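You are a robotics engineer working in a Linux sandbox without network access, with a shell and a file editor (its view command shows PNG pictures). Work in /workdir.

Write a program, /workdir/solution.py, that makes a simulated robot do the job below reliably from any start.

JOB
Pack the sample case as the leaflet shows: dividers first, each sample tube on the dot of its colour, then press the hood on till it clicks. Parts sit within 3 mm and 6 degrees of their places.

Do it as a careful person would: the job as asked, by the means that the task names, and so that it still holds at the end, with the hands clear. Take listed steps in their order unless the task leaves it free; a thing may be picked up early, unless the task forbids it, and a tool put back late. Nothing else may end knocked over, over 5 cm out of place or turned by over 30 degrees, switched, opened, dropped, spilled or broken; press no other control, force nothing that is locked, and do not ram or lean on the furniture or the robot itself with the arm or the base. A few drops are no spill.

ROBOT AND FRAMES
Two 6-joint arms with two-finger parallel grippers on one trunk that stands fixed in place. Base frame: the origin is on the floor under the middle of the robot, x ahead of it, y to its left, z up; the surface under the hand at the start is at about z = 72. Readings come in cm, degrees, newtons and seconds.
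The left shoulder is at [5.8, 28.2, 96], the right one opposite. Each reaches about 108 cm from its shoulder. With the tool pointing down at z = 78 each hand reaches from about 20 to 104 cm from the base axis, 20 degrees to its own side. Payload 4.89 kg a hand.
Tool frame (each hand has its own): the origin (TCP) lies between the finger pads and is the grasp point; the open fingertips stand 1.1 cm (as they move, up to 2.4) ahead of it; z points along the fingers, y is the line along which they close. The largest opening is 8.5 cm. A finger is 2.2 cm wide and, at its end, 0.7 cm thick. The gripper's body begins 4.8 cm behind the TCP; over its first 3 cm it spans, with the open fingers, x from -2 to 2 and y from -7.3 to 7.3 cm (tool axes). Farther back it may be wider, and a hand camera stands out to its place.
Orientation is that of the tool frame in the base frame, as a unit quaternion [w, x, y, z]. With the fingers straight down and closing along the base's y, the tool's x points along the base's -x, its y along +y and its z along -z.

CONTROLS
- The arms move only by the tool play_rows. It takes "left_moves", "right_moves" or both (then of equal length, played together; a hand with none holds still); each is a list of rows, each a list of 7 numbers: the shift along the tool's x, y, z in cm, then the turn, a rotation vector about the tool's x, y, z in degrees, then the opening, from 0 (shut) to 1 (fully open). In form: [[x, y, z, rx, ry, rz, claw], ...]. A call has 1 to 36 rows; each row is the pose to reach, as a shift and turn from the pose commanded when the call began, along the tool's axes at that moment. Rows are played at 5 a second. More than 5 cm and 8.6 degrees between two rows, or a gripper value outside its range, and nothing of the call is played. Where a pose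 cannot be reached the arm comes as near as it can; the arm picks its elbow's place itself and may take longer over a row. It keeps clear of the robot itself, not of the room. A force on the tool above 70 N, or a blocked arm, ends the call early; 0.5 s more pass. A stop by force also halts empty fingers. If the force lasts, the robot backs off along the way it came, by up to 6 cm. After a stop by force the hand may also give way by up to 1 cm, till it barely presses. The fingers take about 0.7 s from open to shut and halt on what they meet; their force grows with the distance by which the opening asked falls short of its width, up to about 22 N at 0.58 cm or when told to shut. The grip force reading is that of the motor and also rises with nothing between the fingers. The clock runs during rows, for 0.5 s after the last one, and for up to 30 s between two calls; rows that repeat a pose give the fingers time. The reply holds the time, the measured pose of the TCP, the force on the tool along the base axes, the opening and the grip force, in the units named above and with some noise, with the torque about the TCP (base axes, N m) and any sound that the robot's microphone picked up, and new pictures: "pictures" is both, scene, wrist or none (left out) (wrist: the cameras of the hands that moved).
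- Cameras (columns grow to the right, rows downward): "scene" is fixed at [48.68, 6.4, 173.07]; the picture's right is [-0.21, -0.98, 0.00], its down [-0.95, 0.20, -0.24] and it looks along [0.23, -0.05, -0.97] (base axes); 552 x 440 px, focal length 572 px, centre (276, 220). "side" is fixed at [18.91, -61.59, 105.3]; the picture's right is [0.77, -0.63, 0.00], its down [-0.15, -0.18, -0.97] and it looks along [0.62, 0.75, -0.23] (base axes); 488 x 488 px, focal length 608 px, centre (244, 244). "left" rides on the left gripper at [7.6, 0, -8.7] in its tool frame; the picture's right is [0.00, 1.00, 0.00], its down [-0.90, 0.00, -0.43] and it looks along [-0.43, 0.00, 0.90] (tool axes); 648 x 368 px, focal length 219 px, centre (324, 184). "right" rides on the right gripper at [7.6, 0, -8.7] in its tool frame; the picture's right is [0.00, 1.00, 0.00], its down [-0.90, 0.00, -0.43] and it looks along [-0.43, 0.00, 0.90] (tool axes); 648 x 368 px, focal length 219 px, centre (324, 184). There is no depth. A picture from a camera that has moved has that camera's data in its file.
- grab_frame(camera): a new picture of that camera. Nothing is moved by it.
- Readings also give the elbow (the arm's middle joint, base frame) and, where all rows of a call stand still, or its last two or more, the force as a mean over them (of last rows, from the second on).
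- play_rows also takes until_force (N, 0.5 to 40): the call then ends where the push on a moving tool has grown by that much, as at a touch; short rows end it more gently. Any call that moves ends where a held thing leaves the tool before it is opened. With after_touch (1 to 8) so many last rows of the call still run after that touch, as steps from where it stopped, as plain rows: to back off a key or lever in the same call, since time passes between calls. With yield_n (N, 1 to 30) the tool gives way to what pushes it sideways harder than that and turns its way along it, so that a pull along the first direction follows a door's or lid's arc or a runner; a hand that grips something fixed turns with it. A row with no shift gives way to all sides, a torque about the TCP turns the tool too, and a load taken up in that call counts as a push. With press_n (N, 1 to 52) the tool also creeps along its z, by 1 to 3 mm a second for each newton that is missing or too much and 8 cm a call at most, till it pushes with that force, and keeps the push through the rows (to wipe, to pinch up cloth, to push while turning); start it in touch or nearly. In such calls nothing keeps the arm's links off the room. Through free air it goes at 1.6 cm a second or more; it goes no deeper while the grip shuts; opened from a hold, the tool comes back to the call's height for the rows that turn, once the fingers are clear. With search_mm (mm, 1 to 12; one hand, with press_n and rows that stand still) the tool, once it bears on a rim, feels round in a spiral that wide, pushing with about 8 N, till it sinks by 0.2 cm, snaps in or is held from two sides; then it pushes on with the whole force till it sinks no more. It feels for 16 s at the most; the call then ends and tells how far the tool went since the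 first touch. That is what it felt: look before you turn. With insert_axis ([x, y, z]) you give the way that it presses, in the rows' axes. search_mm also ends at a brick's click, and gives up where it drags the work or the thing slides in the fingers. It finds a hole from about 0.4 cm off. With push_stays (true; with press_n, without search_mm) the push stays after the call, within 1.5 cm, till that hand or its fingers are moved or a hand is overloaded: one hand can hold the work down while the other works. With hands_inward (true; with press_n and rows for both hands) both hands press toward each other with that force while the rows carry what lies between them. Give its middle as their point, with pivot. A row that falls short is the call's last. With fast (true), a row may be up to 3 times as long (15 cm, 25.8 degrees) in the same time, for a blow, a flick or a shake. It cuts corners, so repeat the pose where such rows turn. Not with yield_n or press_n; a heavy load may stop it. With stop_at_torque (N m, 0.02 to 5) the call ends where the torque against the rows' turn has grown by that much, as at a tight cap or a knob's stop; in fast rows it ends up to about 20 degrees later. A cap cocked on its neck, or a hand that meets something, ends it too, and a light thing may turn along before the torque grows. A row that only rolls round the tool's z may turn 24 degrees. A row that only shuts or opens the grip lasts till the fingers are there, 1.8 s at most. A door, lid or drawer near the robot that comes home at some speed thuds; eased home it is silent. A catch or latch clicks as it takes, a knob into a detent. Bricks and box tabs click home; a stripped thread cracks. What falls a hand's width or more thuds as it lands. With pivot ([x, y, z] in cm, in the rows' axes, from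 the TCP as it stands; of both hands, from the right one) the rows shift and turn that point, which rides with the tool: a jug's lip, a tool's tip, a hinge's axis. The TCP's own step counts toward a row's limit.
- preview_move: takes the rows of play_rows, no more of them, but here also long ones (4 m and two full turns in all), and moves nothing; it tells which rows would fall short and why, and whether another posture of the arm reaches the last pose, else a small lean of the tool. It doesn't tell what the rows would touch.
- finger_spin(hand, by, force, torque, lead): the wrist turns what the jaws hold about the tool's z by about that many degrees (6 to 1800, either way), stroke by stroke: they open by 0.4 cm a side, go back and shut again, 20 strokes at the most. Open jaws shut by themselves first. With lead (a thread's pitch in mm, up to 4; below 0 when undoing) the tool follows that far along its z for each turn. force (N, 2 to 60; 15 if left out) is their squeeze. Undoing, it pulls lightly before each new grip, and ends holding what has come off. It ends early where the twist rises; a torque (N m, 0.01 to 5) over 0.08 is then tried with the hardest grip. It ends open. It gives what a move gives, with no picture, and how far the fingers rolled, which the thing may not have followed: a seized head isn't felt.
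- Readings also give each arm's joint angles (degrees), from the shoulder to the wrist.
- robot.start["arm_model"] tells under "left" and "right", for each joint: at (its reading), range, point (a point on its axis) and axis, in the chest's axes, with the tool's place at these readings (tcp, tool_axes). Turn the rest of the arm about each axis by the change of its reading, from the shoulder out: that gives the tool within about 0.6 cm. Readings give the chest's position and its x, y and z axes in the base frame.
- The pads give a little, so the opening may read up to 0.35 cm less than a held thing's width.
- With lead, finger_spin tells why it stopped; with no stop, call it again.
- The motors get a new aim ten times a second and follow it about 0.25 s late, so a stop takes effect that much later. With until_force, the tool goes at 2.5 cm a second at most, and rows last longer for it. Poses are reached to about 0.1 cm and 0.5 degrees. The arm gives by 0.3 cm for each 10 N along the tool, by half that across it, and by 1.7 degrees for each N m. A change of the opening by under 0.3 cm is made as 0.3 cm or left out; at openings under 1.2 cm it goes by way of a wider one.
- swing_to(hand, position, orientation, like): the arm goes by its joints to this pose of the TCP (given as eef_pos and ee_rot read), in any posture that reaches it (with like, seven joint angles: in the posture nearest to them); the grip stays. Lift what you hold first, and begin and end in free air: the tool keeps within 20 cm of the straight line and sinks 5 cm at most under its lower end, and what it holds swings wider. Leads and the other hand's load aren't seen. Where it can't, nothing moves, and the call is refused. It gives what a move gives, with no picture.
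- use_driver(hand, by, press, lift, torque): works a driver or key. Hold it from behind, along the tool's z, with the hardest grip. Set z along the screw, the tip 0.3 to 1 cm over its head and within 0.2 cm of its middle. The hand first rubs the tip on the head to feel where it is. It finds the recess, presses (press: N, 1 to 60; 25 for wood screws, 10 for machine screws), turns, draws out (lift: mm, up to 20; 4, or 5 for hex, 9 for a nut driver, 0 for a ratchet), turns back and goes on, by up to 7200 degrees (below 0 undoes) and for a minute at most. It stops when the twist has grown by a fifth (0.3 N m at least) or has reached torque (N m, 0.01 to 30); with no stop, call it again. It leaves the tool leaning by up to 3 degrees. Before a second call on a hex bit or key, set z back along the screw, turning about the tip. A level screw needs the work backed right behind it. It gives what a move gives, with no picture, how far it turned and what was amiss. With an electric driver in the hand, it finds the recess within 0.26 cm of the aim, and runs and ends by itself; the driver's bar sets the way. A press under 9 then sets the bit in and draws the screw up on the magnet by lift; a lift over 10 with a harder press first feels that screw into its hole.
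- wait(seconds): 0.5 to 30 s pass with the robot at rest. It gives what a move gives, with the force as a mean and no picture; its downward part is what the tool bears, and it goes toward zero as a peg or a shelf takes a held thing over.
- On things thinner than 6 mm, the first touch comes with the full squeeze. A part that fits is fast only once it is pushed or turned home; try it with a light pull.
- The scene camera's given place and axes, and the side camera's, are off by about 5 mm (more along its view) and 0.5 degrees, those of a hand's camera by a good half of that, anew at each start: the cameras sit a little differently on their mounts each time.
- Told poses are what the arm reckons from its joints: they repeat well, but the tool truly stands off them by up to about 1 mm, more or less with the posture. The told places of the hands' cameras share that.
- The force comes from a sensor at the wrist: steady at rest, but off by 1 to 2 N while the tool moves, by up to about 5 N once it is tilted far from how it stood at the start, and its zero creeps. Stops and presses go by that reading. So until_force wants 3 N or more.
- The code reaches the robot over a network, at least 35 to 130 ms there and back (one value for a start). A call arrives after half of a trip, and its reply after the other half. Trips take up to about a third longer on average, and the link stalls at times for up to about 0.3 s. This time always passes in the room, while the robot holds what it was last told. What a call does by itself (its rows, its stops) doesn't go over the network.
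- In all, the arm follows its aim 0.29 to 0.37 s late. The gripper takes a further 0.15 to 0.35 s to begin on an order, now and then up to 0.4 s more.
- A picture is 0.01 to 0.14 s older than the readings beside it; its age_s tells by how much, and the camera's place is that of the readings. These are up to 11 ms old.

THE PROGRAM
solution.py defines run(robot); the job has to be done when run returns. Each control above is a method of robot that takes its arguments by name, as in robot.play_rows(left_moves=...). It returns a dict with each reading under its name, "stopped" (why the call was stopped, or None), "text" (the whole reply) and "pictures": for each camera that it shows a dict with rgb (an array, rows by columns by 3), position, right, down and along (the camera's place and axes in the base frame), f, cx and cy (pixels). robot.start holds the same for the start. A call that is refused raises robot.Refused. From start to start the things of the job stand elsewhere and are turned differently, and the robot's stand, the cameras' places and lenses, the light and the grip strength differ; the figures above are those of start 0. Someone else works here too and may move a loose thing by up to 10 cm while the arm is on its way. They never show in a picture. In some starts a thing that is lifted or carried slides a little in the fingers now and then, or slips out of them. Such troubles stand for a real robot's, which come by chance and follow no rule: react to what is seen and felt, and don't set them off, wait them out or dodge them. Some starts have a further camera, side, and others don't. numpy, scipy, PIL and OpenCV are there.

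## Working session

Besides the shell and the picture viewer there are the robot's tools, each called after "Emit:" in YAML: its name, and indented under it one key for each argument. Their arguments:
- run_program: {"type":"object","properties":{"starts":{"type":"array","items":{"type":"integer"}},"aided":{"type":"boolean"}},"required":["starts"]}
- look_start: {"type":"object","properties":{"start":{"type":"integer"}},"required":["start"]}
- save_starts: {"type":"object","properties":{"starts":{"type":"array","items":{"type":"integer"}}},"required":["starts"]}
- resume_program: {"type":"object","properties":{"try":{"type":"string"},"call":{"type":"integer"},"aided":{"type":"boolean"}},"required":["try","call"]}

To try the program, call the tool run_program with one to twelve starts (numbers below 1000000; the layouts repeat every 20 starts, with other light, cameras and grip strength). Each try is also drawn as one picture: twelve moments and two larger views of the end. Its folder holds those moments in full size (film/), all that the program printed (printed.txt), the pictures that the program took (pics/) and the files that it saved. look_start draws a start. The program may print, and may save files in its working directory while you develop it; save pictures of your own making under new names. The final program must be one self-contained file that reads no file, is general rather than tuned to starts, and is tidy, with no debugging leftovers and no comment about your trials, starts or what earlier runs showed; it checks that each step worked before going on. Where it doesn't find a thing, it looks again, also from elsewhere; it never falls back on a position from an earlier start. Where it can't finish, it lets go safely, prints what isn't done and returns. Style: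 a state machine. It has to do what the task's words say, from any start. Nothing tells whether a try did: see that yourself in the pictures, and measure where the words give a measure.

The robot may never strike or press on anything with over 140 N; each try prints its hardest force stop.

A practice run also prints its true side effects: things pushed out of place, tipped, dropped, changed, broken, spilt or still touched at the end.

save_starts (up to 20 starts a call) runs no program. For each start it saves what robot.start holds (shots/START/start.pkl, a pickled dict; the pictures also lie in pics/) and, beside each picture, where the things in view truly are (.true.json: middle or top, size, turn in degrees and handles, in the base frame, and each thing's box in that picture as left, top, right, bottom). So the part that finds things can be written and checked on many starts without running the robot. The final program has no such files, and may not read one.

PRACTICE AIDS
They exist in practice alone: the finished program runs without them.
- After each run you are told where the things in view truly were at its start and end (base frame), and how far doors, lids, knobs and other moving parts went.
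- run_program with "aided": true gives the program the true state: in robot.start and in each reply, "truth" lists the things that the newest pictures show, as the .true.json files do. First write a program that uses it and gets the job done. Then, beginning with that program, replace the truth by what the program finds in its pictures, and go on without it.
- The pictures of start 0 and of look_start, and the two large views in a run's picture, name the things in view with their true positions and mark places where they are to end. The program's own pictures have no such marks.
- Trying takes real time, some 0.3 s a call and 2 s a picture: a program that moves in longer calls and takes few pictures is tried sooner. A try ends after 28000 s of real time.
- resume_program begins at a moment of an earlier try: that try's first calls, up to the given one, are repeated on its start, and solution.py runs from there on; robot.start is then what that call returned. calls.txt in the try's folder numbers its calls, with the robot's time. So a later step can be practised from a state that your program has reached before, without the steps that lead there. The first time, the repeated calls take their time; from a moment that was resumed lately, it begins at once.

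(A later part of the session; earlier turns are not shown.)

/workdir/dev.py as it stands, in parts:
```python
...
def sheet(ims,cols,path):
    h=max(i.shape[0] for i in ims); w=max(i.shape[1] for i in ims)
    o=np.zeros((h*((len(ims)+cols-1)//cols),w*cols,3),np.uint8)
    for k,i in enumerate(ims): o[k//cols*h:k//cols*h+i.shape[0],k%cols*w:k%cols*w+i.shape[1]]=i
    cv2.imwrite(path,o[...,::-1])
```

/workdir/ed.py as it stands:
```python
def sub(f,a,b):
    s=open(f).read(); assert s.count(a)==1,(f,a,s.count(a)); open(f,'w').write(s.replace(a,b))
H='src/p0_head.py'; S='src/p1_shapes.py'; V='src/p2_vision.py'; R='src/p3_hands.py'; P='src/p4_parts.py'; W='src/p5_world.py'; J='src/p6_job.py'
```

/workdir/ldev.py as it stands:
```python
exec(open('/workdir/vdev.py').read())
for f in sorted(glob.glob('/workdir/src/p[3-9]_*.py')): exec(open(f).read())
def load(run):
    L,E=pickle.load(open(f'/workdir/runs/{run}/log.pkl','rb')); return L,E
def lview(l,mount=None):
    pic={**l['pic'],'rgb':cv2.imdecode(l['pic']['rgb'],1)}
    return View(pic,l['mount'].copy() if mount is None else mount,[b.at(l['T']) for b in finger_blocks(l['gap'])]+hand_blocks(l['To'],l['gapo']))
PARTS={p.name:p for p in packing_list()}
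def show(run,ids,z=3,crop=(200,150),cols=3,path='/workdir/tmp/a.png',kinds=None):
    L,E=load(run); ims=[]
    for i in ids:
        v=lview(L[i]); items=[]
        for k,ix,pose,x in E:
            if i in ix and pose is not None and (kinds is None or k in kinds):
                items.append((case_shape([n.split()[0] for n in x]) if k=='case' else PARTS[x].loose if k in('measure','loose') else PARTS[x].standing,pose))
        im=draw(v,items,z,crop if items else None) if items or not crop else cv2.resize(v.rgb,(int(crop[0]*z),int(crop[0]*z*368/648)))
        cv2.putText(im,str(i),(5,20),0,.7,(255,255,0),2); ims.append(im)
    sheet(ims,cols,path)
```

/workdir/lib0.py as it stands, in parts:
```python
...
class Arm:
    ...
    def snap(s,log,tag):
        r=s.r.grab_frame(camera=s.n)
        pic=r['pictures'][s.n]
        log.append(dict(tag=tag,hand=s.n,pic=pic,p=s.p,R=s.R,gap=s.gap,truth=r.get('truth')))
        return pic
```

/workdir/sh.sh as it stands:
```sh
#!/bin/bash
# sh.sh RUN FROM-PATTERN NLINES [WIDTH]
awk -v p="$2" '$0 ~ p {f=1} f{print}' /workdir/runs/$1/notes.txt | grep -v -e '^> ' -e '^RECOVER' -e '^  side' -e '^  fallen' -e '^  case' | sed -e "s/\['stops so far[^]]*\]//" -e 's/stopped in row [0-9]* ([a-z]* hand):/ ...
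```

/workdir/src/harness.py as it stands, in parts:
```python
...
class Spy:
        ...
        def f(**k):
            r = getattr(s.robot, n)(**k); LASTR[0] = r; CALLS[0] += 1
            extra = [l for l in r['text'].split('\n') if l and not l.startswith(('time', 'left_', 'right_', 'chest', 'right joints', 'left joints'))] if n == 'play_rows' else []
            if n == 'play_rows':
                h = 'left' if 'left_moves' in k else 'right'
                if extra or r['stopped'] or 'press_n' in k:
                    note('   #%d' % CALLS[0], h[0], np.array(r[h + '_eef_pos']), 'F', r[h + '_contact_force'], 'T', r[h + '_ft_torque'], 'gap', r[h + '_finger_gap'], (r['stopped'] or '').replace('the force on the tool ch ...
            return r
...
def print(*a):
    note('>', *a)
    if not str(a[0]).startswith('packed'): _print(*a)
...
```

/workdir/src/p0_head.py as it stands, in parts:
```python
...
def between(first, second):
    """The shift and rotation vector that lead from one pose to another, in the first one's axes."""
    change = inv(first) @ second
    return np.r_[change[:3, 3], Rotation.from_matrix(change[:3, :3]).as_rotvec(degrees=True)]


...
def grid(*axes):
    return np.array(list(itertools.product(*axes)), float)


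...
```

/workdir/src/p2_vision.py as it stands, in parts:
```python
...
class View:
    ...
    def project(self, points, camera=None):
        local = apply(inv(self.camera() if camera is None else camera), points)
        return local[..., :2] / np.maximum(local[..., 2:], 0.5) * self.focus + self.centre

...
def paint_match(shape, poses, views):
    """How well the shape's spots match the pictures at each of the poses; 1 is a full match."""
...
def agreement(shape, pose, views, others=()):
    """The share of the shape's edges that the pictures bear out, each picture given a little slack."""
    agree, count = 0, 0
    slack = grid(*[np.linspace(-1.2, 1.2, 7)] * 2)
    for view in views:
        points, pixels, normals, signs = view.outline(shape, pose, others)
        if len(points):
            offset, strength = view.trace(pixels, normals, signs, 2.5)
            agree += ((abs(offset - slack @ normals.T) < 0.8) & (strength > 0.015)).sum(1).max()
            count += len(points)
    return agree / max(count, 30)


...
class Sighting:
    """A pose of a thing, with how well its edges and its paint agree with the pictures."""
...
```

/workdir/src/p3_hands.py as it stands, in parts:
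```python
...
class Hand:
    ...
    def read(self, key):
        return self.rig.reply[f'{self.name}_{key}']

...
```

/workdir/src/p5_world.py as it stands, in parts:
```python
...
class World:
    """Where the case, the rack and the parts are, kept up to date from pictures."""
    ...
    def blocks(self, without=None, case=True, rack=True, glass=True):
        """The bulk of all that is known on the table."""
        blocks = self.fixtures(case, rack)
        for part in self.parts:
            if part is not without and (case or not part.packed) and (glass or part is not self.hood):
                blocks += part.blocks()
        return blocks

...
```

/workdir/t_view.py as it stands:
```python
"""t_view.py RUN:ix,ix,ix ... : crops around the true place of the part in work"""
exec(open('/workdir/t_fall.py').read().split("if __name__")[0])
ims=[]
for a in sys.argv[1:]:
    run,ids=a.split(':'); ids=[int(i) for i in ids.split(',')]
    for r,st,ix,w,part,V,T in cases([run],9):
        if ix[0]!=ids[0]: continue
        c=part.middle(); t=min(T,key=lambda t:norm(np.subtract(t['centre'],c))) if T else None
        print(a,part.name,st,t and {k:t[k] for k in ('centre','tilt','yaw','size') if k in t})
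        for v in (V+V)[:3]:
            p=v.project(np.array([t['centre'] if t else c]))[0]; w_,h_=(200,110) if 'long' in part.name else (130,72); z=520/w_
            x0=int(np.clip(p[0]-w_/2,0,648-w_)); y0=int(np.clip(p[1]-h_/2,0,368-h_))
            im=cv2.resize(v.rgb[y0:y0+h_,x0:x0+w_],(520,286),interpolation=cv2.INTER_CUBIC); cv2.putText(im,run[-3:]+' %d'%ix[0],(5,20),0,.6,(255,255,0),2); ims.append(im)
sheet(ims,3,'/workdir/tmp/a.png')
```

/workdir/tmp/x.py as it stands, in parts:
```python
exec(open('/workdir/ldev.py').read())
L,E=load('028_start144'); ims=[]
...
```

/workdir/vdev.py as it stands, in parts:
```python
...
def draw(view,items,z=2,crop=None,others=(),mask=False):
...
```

```bash
cd /workdir && ./sh.sh 034_start146 'FORCED DROP blue' 34 200
```

```text
FORCED DROP blue tube u 0.76 [83.22  7.8  89.4 ]
SEEK blue tube left #283 t=628
  find blue tube [123, 124, 125] .51+-.03 .83+.10 .47+.14 .45+.08 .46+.11 .47+.25 .50+.19 err[-0.04 -0.22 -0.18] tilt 130.1/130 LOOSE
LOCATE blue tube left #286 t=634
  plan ('left', 'cost 22.0 slant 10 width 3.6', False)
  find blue tube [126, 127, 128] False .00+.00 .83+.18 .45+.15 .47+.13 .44+.10 .49+.07 .49+.07 
TROUBLE it is not where it was
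SEEK blue tube left #289 t=650
  find blue tube [129, 130, 131] .47+-.02 .79+.15 .51+.13 .47+.13 .42+.13 .47+.24 .44+.21 err[-0.09 -0.2  -0.16] tilt 129.2/130 LOOSE
LOCATE blue tube left #293 t=665
  plan ('left', 'cost 22.1 slant 11 width 3.6', False)
  find blue tube [132, 133, 134] False .00+.00 .81+.18 .46+.10 .47+.14 .48+.15 .43+.13 .51+.12 
TROUBLE it is not where it was
SEEK blue tube left #296 t=681
  find blue tube [135, 136, 137, 138, 139, 140] .47+.01 .42+.19 .44+.12 .79+.12 .52+.17 .53+.19 .50+.13 err[-0.57 -0.75 -1.64] tilt 90.3/0 LOOSE
LOCATE blue tube left #305 t=711
  plan ('left', 'cost 22.2 slant 1 width 3.6', False)
  find blue tube [141, 142, 143] .00+.00 .48+.18 .80+.15 .47+.12 .49+.29 .48+.29 .46+.21 err[-0.1  -0.17 -0.2 ] tilt 130.3/130 LOOSE
  plan ('left', 'cost 22.0 slant 10 width 3.6', False)
  find blue tube [144, 145, 146] False .00+.00 .80+.18 .49+.10 .52+.13 .47+.14 .52+.10 .46+.12 
TROUBLE it is not where it was
SEEK blue tube left #311 t=760
  find blue tube [147, 148, 149] .44+-.02 .79+.17 .51+.13 .48+.15 .44+.14 .43+.25 .45+.24 err[-0.09 -0.24 -0.18] tilt 129.1/130 LOOSE
LOCATE blue tube left #315 t=776
  plan ('left', 'cost 21.9 slant 9 width 3.6', False)
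  find blue tube [150, 151, 152] False .00+.00 .83+.18 .46+.13 .49+.14 .51+.10 .42+.16 .50+.14 
TROUBLE it is not where it was
SEEK blue tube left #318 t=794
  find blue tube [153, 154, 155] .47+-.02 .80+.16 .47+.14 .43+.07 .52+.12 .43+.26 .48+.20 err[ 0.04 -0.2  -0.44] tilt 122.5/130 LOOSE
LOCATE blue tube left #322 t=808
  plan ('left', 'cost 22.0 slant 8 width 3.6', False)
  find blue tube [156, 157, 158] False .00+.00 .78+.13 .44+.12 .45+.09 .46+.13 .46+.10 .46+.13 
TROUBLE it is not where it was
GIVE_UP blue tube left #325 t=824
```

```bash
cd /workdir && grep -h -E 'slipped out|not in the fingers' runs/01[4-9]_*/printed.txt runs/02*/printed.txt runs/03*/printed.txt | sed -e 's/\(first\|second\|third\) //' -e 's/[a-z]* tube/tube/' | sort | uniq -c; grep -h -B1 -A0 'held thing' runs/00[56]_*/printed.txt | head -20; grep 'FORCED DROP hood' runs/*/notes.txt; python t_view.py 034_start146:126 2>&1 | tail -3; ls runs/034_start147/film
```

```text
      1 carry hood: it slipped out of the fingers
      1 carry long divider: it slipped out of the fingers
      8 carry short divider: it slipped out of the fingers
      3 carry tube: it slipped out of the fingers
      1 hand_over tube: it slipped out of the fingers
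      1 insert long divider: it slipped out of the fingers
      1 pick short divider: it slipped out of the fingers
      1 recover short divider: it slipped out of the fingers
      back [ 2.1 -0.   2.4] tilt 0 z 75.3 gap 0.29
      ! stopped in row 4 (right hand): the held thing left the tool; the commanded pose is now the measured one ['stopped in row 4 (right hand): the held thing left the tool; the commanded pose is now the measured one']
--
LOST 7 sample tube lift dt 1.8 hand [0.03 0.01 6.27] stopped in row 7 (left hand): the held thing left 
--
MOVED 10 sample tube
LOST 12 sample tube lift dt 2.3 hand [-0.06  0.04  8.23] stopped in row 9 (left hand): the held thing left 
--
LOST 3 short divider carry dt 5.0 hand [-4.908 21.194  9.   ] stopped in row 9 (right hand): the held thing left
--
SLID 9 sample tube [-0.  -0.   0.1] tilt 2
LOST 10 sample tube lift dt 1.6 hand [ 0.01 -0.01  5.21] stopped in row 6 (left hand): the held thing left 
   now [48.9, 30.6, 73.8] 90 [71.3, 76.4] from [ 49.8  24.8 -46. ]
LOST 11 sample tube lift dt 1.8 hand [-0.03 -0.02  6.23] stopped in row 7 (left hand): the held thing left 
   now [63.8, 34.7, 75.3] 0 [72.0, 78.6] from [ 65.5  33.9 155. ]
LOST 12 sample tube carry dt 4.8 hand [ 11.6  -11.36   9.04] stopped in row 7 (left hand): the held thing left 
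runs/017_start110/notes.txt:FORCED DROP hood u 0.88 [65.35  9.71 90.54]
runs/017_start111/notes.txt:FORCED DROP hood u 0.10 [84.56 -1.05 85.17]
runs/017_start112/notes.txt:FORCED DROP hood u 0.80 [64.72  1.99 90.54]
runs/018_start114/notes.txt:FORCED DROP hood u 0.64 [77.78  5.39 90.71]
runs/018_start116/notes.txt:FORCED DROP hood u 0.30 [74.12  3.99 89.03]
runs/034_start146/notes.txt:FORCED DROP hood u 0.49 [89.58 -1.21 89.94]
runs/034_start147/notes.txt:FORCED DROP hood u 0.72 [80.21 -1.55 90.67]
runs/034_start148/notes.txt:FORCED DROP hood u 0.80 [74.43  7.7  90.53]
runs/034_start149/notes.txt:FORCED DROP hood u 0.89 [76.97  1.64 90.75]
034_start146:126 blue tube locate {'centre': [85.0, 10.5, 74.7], 'tilt': 130, 'yaw': 107.0, 'size': [3.6, 3.6, 6.6]}
00_0s.png
01_51s.png
02_93s.png
03_150s.png
04_239s.png
05_382s.png
06_531s.png
07_732s.png
08_913s.png
09_1127s.png
10_1321s.png
11_1558s.png
```

```bash
cd /workdir && ./sh.sh 034_start146 'FORCED DROP white' 12 200;  ./sh.sh 034_start149 'FORCED DROP black' 22 200; ./sh.sh 034_start147 'FORCED DROP hood' 5 200;  ./sh.sh 034_start148 'FORCED DROP hood' 5 200
```

```text
FORCED DROP white tube u 0.93 [76.22  8.39 89.26]
SEEK white tube left #524 t=1446
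  find white tube [261, 262, 263] False .40+.27 .44+.47 .37+.37 .42+.45 .38+.35 .36+.29 .36+.36 
  find white tube [264, 265, 266] False .39+.48 .45+.51 .39+.48 .29+.45 .43+.47 .49+.42 .38+.48 
  find white tube [267, 268, 269, 270, 271, 272] .44+.30 .48+.35 .26+.32 .49+.39 .34+.30 .40+.49 .36+.44 err[17.03 -4.52 -0.38] tilt 88.2/124 LOOSE
LOCATE white tube left #538 t=1499
  plan None
  find white tube [273, 274, 275] False .00+.00 .25+.49 .26+.47 .40+.29 .27+.39 .34+.43 .43+.51 
TROUBLE it is not where it was
SEEK white tube left #541 t=1535
  find white tube [276, 277, 278] False .00+.00 .38+.49 .25+.52 .39+.47 .43+.46 .34+.64 .46+.61 
  find white tube [279, 280, 281] False .00+-.00 .23+.58 .50+.51 .30+.54 .19+.46 .44+.58 .37+.49 
FORCED DROP black tube u 0.05 [98.96 29.55 82.62]
SEEK black tube left #128 t=287
  find black tube [57, 58, 59] False .00+.00 .24+.23 .23+.24 .32+.19 .23+.19 .31+.25 .26+.21 
  find black tube [60, 61, 62, 63, 64, 65] .49+-.02 .49+.14 .35+.09 .36+.11 .32+.14 .31+.22 .47+.18 err[18.95 20.68  6.81] tilt 143.3/0 LOOSE
LOCATE black tube left #139 t=326
  plan ('left', 'cost 22.7 slant 18 width 3.6', False)
  find black tube [66, 67, 68] False .00+.00 .38+.21 .39+.24 .26+.13 .42+.15 .47+.41 .38+.49 
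TROUBLE it is not where it was
SEEK black tube left #142 t=362
  find black tube [69, 70, 71] False .28+.00 .37+.21 .37+.22 .35+.22 .36+.22 .36+.47 .37+.43 
  find black tube [72, 73, 74, 75, 76, 77] False .49+-.01 .57+.13 .39+.10 .37+.10 .79+-.05 .34+.24 .31+.21 
TROUBLE it is nowhere in sight
SEEK black tube left #153 t=408
  find black tube [78, 79, 80, 81, 82, 83] False .47+-.03 .43+.14 .58+.08 .39+.14 .40+.11 .34+.22 .40+.23 
TROUBLE it is nowhere in sight
SEEK black tube left #161 t=448
  find black tube [84, 85, 86, 87, 88, 89] .45+-.03 .54+.14 .48+.14 .39+.09 .41+.02 .43+.16 .36+.08 err[18.4  19.78  9.56] tilt 145.1/0 LOOSE
LOCATE black tube left #169 t=498
  plan ('left', 'cost 23.0 slant 21 width 3.6', False)
  find black tube [90, 91, 92] False .00+.00 .43+.16 .42+.21 .37+.14 .43+.16 .49+.37 .43+.45 
TROUBLE it is not where it was
SEEK black tube left #172 t=534
FORCED DROP hood u 0.72 [80.21 -1.55 90.67]
SEEK hood right #573 t=1338
  find hood [232, 233, 234] .30+-.04 .36+.45 .57+.36 .33+.38 .24+.34 .24+.34 .37+.34 err[-1.33  0.07 -0.43] tilt 0.8/155
LOCATE hood right #577 t=1350
  plan ('left', 'cost 3.8 slant 10 width 1.2', True)
FORCED DROP hood u 0.80 [74.43  7.7  90.53]
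SEEK hood left #688 t=1999
  find hood [317, 318, 319] .30+-.02 .29+.53 .40+.39 .25+.35 .25+.41 .25+.44 .28+.53 err[-0.92 -0.01  1.66] tilt 24.4/155 LOOSE
LOCATE hood left #691 t=2005
  plan ('left', 'cost 4.7 slant 24 width 1.2', True)
```

```bash
cd /workdir && cat > t_at.py <<'E'
"""t_at.py RUN:ix,ix,ix@x,y,z[/w] ... : crops around a point"""
exec(open('/workdir/ldev.py').read())
ims=[]; C={}
for a in sys.argv[1:]:
    run,rest=a.split(':'); ids,pt=rest.split('@'); pt,*w=pt.split('/'); w_=int(w[0]) if w else 130; h_=int(w_*.55)
    L=C.setdefault(run,None) or load(run)[0]; C[run]=L
    for i in map(int,ids.split(',')):
        v=lview(L[i]); p=v.project(np.array([eval(pt)],float))[0]
        x0=int(np.clip(p[0]-w_/2,0,648-w_)); y0=int(np.clip(p[1]-h_/2,0,368-h_))
        im=cv2.resize(v.rgb[y0:y0+h_,x0:x0+w_],(440,242),interpolation=cv2.INTER_CUBIC); cv2.putText(im,run[-3:]+' %d'%i,(5,20),0,.6,(255,255,0),2); ims.append(im)
sheet(ims,3,'/workdir/tmp/a.png')
E
python t_at.py 034_start146:126,127,128@85,10.5,74.7 034_start146:261,262,263@75,5.8,77.6 034_start149:57,58,59@104.1,26.5,73.8/200 034_start147:232,233,234@88.9,2.5,76/260 034_start148:317,318,319@85.1,16.7,76/260; grep -l 'carry hood: it slipped' runs/*/printed.txt
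```

```text
runs/021_start138/printed.txt
```

View /workdir/tmp/a.png

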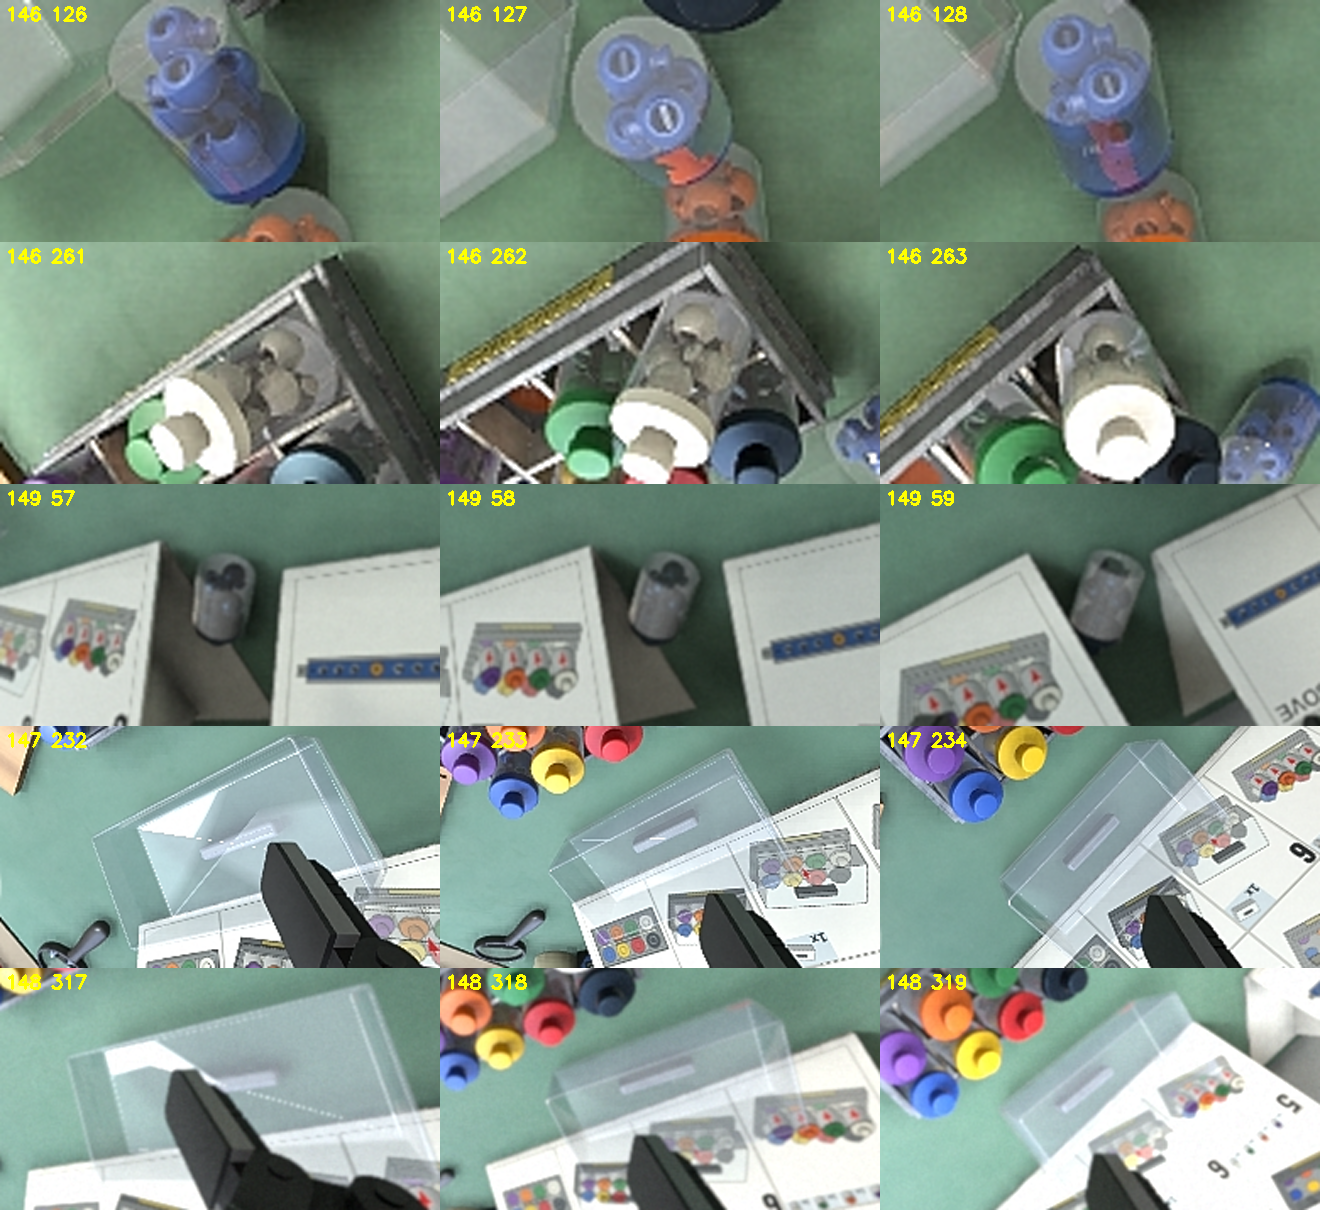

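```bash
cd /workdir && ./sh.sh 034_start148 'LOCATE first short' 40 200
```

```text
LOCATE first short right #45 t=120
  plan ('left', 'cost 1.2 slant 1 width 0.3', True)
  find first short [28, 29] False .34+.09 1.00+.73 .63+.00 .61+.97 .59+.68 .55+.68 .58+.67 
TROUBLE it is not where it was
SEEK first short left #48 t=130
  find first short [30, 31, 32] .31+.13 1.00+.96 .48+.00 .99+.95 err[-0.   -0.14  0.04] tilt 0.4/0
LOCATE first short left #52 t=154
  plan ('left', 'cost 1.0 slant 0 width 0.3', True)
  find first short [33, 34, 35] False .29+.18 .96+.83 .59+.00 .63+.96 .58+.59 .58+.58 .63+.65 
TROUBLE it is not where it was
SEEK first short left #56 t=166
  find first short [36, 37, 38, 39, 40, 41] .26+.18 .91+.64 .54+-.01 .84+.85 .47+.63 .47+.61 .33+.56 err[-0.05 -0.18  0.11] tilt 1.5/0
LOCATE first short left #64 t=204
  plan ('left', 'cost 1.0 slant 1 width 0.3', True)
  find first short [42, 43, 44] False .32+.20 .98+.70 .59+-.00 .65+.94 .58+.58 .60+.61 .57+.66 
TROUBLE it is not where it was
SEEK first short left #67 t=240
  find first short [45, 46, 47] .35+.18 1.00+.96 .51+-.00 1.00+.94 .67+.79 .66+.79 .64+.73 err[-0.02 -0.14  0.05] tilt 0.7/0
LOCATE first short left #71 t=266
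  plan ('left', 'cost 1.1 slant 1 width 0.3', True)
  find first short [48, 49, 50] False .33+.11 .97+.67 .55+-.00 .63+.96 .57+.60 .56+.60 .57+.70 
TROUBLE it is not where it was
SEEK first short left #75 t=294
  find first short [51, 52, 53] .34+.11 1.00+.96 .48+.00 .99+.95 .69+.79 .69+.78 .61+.73 err[-0.02 -0.14  0.03] tilt 0.6/0
LOCATE first short left #79 t=321
  plan ('left', 'cost 1.2 slant 1 width 0.3', True)
  find first short [54, 55, 56] .28+.10 .98+.81 .56+-.00 .69+.94 .55+.60 .55+.62 .55+.68 err[-0.15 -0.17  0.12] tilt 1.3/0
PICK first short left #83 t=348
  plan ('left', 'cost 1.0 slant 1 width 0.3', True)
  refine first short [57] .86+.99 err[-0.17 -0.16  0.11] tilt 1.1/0
CARRY first short left #88 t=371
INSERT first short left #90 t=376
  hold [59, 60] 0.88+0.63 0.87+0.62 slid [ 0.05 -0.06 -0.05  0.08 -0.19 -0.14] err[-0.04 -0.14  0.04] tilt 0.4/0
   #97 l [70.71 15.14 75.99] F [-0.2, 0.2, 0.6] gap 0.29  force was asked; the commanded []
  height 0.08
CHECK first short left #97 t=392
  refine first short [61, 62] .86+.86 err[-0.09 -0.15  0.06] tilt 1.0/0
  confirm [-0.    0.02  0.06  0.9   0.36  0.64]
CHOOSE first short left #101 t=396
LOCATE second short left #101 t=396
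```

```bash
cd /workdir && grep mounts runs/034_start148/notes.txt | cut -c1-220; python - <<'E'
exec(open('ldev.py').read())
L,E=load('034_start148')
pose=[p for k,ix,p,x in E if ix==[54,55,56] and k=='find'][0]
sh=PARTS['first short divider'].standing; ims=[]
for ids in ([28,29],[33,34,35],[54,55,56]):
    V=[lview(L[i]) for i in ids]; s=Sighting(sh,pose,V,PARTS['first short divider'].play)
    print(ids,s.edges,[round(agreement(sh,s.pose,[v]),2) for v in V],between(pose,s.pose))
    for v in (V+V)[:3]: ims.append(draw(v,[(sh,s.pose)],4,(110,75)))
sheet(ims,3,'/workdir/tmp/a.png')
E
```

```text
  mounts [-0.2   0.22 -0.47  0.12 -0.32 -0.13] [0. 0. 0. 0. 0. 0.] 0.84+0.81 0.90+0.93 0.88+0.90 0.92+0.88 0.88+0.77 0.93+0.90 0.96+0.93 [(np.float64(0.87), 'err[-0.08 -0.06 -0.02] tilt 0.0/0')]
  mounts [-0.2   0.22 -0.47  0.12 -0.32 -0.13] [ 0.29 -0.16 -0.37  0.05  0.11  0.05] 0.96+0.93 0.91+0.86 0.99+0.93 0.97+0.81 0.95+0.79 0.91+0.89 0.95+0.93 0.99+0.91 [(np.float64(0.91), 'err[-0.   -0.04  0.  ] tilt 0.0/0'
[28, 29] 0.6206896551724138 [np.float64(0.57), np.float64(0.67)] [-0.08 -0.03  0.16  0.25  0.39 -0.12]
[33, 34, 35] 0.632183908045977 [np.float64(0.64), np.float64(0.67), np.float64(0.59)] [ 0.03 -0.02 -0.03 -0.79 -0.5  -0.08]
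[54, 55, 56] 0.7011494252873564 [np.float64(0.62), np.float64(0.84), np.float64(0.64)] [-0.   -0.03  0.01 -0.62  0.05  0.03]
```

View /workdir/tmp/a.png

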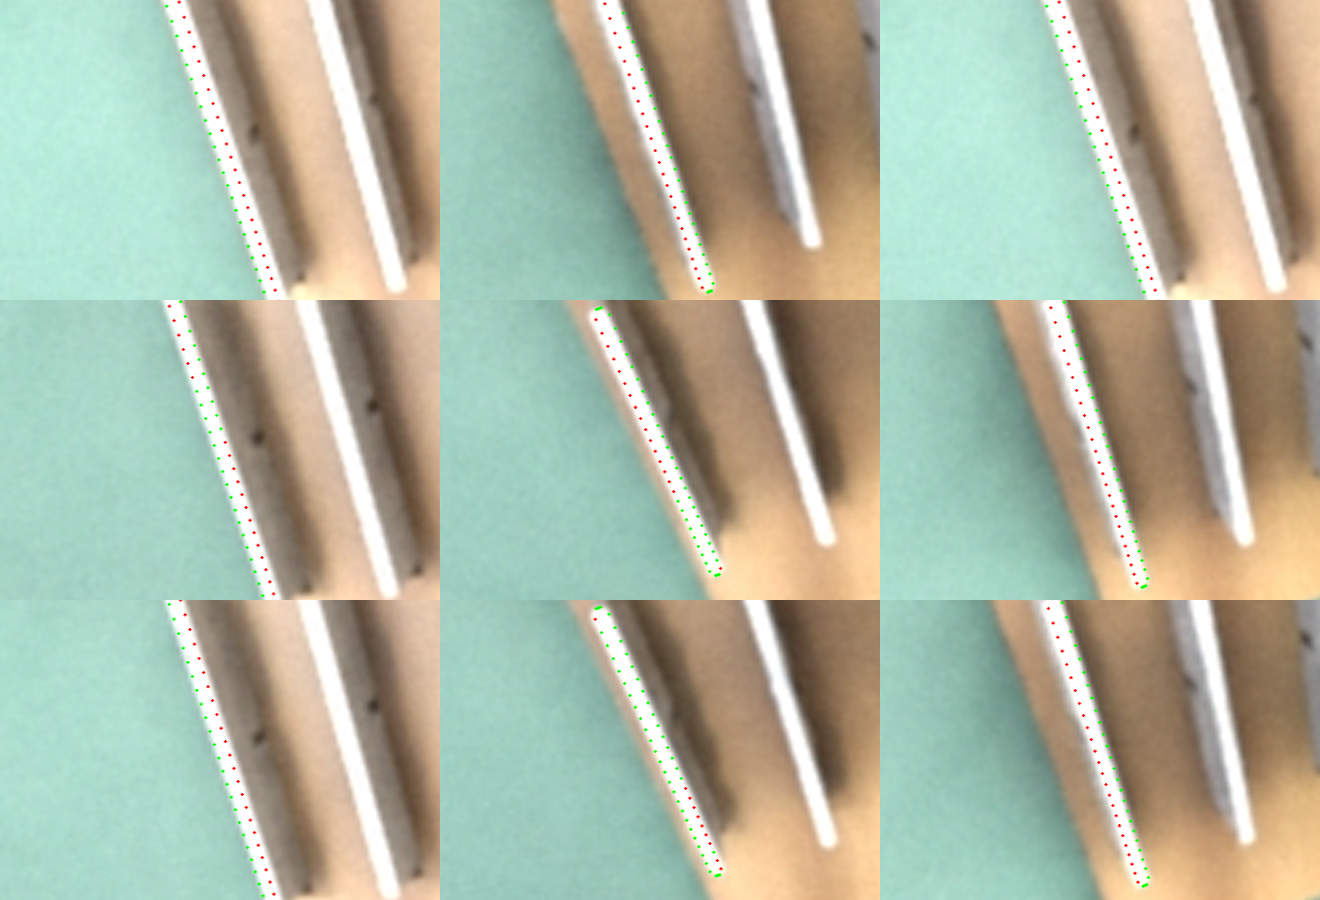

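```bash
cd /workdir && cp -r src old/src_ctx8 && python - <<'E'
exec(open('ed.py').read())
sub(V,'''    """The share of the shape's edges that the pictures bear out, each picture given a little slack."""
    agree, count = 0, 0
    slack = grid(*[np.linspace(-1.2, 1.2, 7)] * 2)''','''    """The share of the shape's edges that the pictures bear out.

    Each picture is given a little slack: it may be shifted, and light faces may bloom in it.
    """
    agree, count = 0, 0
    slack = grid(np.linspace(-1.2, 1.2, 7), np.linspace(-1.2, 1.2, 7), (0, 0.7))''')
sub(V,"abs(offset - slack @ normals.T) < 0.8","abs(offset - slack @ np.c_[normals, signs].T) < 0.8")
E
cat > t_nom.py <<'E'
"""t_nom.py RUNPREFIXES: rescore the logged standing sightings; prints the weakest per kind"""
import os; os.environ['OMP_NUM_THREADS']=os.environ['OPENBLAS_NUM_THREADS']='1'
exec(open('/workdir/ldev.py').read())
from multiprocessing import Pool
def one(run):
    out=[]
    if not os.path.exists(f'/workdir/runs/{run}/log.pkl'): return out
    L,E=load(run); S=pickle.load(open(f'/workdir/runs/{run}/snap.pkl','rb'))
    for k,ix,pose,x in E:
        if k not in('find','refine') or pose is None or L[ix[0]]['state'] not in('locate','pick','check','inspect') or KIND not in x: continue
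        s=S[max(c for c in S if c<L[ix[0]]['call'])]; w=World(); w.case,w.rack=s['case'],s['rack']
        if not isinstance(s['parts'],dict): continue
        for p in w.parts:
            if p.name in s['parts']: p.pose,p.packed,p.inspected,lo=s['parts'][p.name]; p.shape=p.loose if lo else p.standing
        part=[p for p in w.parts if p.name==x][0]
        g=Sighting(part.standing,pose,[lview(L[i]) for i in ix],part.play,w.blocks(part,glass=False))
        out.append((type(part).__name__,L[ix[0]]['state'],round(float(g.edges),2),round(float(g.paint),2),f'{run[:3]}/{run[-3:]}:{ix[0]}'))
    return out
KIND=sys.argv[1]
runs=[d.split('/')[-1] for a in sys.argv[2:] for d in sorted(glob.glob(f'/workdir/runs/{a}*'))]
with Pool(2) as p: R=sum(p.map(one,runs,1),[])
for key in sorted({r[:2] for r in R}):
    X=[r for r in R if r[:2]==key]
    print(*key,len(X),'edges',' '.join('%.2f+%.2f(%s)'%r[2:] for r in sorted(X,key=lambda r:r[2])[:3]),'| paint',' '.join('%.2f+%.2f(%s)'%r[2:] for r in sorted(X,key=lambda r:r[3])[:2]))
E
time python t_nom.py '' 014 021 034
```

```text
Divider check 51 edges 0.86+0.89(034/148:69) 0.89+0.71(034/146:26) 0.94+0.88(034/148:61) | paint 0.99+0.46(021/132:40) 1.00+0.53(021/139:26)
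Divider inspect 51 edges 0.88+0.87(021/133:54) 0.88+0.81(034/148:79) 0.90+0.86(021/139:52) | paint 1.00+0.61(034/149:52) 0.99+0.67(021/131:58)
Divider locate 59 edges 0.83+0.77(021/132:107) 0.86+0.79(021/132:81) 0.97+0.90(021/132:34) | paint 0.99+0.47(021/131:42) 0.99+0.47(021/139:28)
Divider pick 57 edges 0.86+0.99(034/148:57) 0.97+0.85(021/130:22) 0.98+0.98(034/148:65) | paint 1.00+0.14(021/131:38) 1.00+0.30(021/131:52)
Hood locate 14 edges 0.76+0.69(034/149:259) 0.77+0.82(021/134:136) 0.79+0.83(034/148:314) | paint 0.89+0.33(021/131:146) 0.87+0.51(021/133:149)
Hood pick 14 edges 0.73+0.63(034/146:322) 0.82+0.68(034/148:316) 0.85+0.43(034/149:261) | paint 0.91+0.27(021/133:151) 0.96+0.41(034/146:329)
Tube check 92 edges 0.67+0.87(021/131:88) 0.67+0.87(021/134:82) 0.70+0.88(021/131:78) | paint 0.77+0.38(021/131:138) 0.84+0.48(021/139:132)
Tube inspect 92 edges 0.69+0.63(034/146:318) 0.73+0.92(021/139:134) 0.74+0.71(021/131:140) | paint 0.75+0.46(021/133:147) 0.87+0.55(034/146:318)
Tube locate 96 edges 0.66+0.77(021/131:130) 0.67+0.93(034/148:276) 0.69+0.88(021/133:137) | paint 0.75+0.58(021/131:100) 0.73+0.67(034/148:252)
Tube pick 96 edges 0.17+0.00(021/137:56) 0.66+0.80(021/131:132) 0.68+0.95(034/148:278) | paint 0.17+0.00(021/137:56) 0.76+0.67(021/131:122)
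real	0m57.939s
user	1m44.107s
sys	0m6.970s
```

```bash
cd /workdir && cat > tmp/cross.py <<'E'
import os; os.environ['OMP_NUM_THREADS']=os.environ['OPENBLAS_NUM_THREADS']='1'
exec(open('/workdir/ldev.py').read())
from multiprocessing import Pool
TB=[p for p in PARTS.values() if isinstance(p,Tube)]
def one(run):
    out=[]; L,E=load(run)
    for k,ix,pose,x in E:
        if k not in('find','loose') or pose is None or L[ix[0]]['state']!='locate' or 'tube' not in x: continue
        V=[lview(L[i]) for i in ix]
        for q in TB:
            if q.name!=x: out.append((k,x[:-5],q.paint,round(float(paint_match(q.standing if k=='find' else q.loose,pose[None],V)[0]),2),run[-3:],ix[0]))
    return out
runs=[d.split('/')[-1] for a in sys.argv[1:] for d in sorted(glob.glob(f'/workdir/runs/{a}*'))]
with Pool(2) as p: R=sum(p.map(one,runs,1),[])
for k in('find','loose'):
    best={}
    for r in sorted(R,key=lambda r:r[3]):
        if r[0]==k: best[r[1:3]]=r
    print(k,[r[1:] for r in sorted(best.values(),key=lambda r:-r[3])[:8]])
E
python tmp/cross.py 014 018 021 034
```

```text
find [('black', 'blue', 0.19, '114', 110), ('orange', 'red', 0.06, '109', 106), ('yellow', 'orange', 0.05, '135', 74), ('orange', 'yellow', 0.01, '149', 189), ('red', 'white', -0.0, '148', 108), ('black', 'white', -0.0, '148', 81), ('black', 'yellow', -0.0, '149', 54), ('green', 'white', -0.0, '147', 185)]
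loose [('black', 'white', 0.13, '149', 99), ('blue', 'purple', 0.06, '146', 141), ('orange', 'red', 0.06, '148', 210), ('blue', 'black', 0.06, '146', 141), ('black', 'blue', 0.05, '146', 67), ('yellow', 'orange', 0.05, '148', 147), ('green', 'white', 0.04, '149', 221), ('blue', 'white', 0.03, '114', 155)]
```

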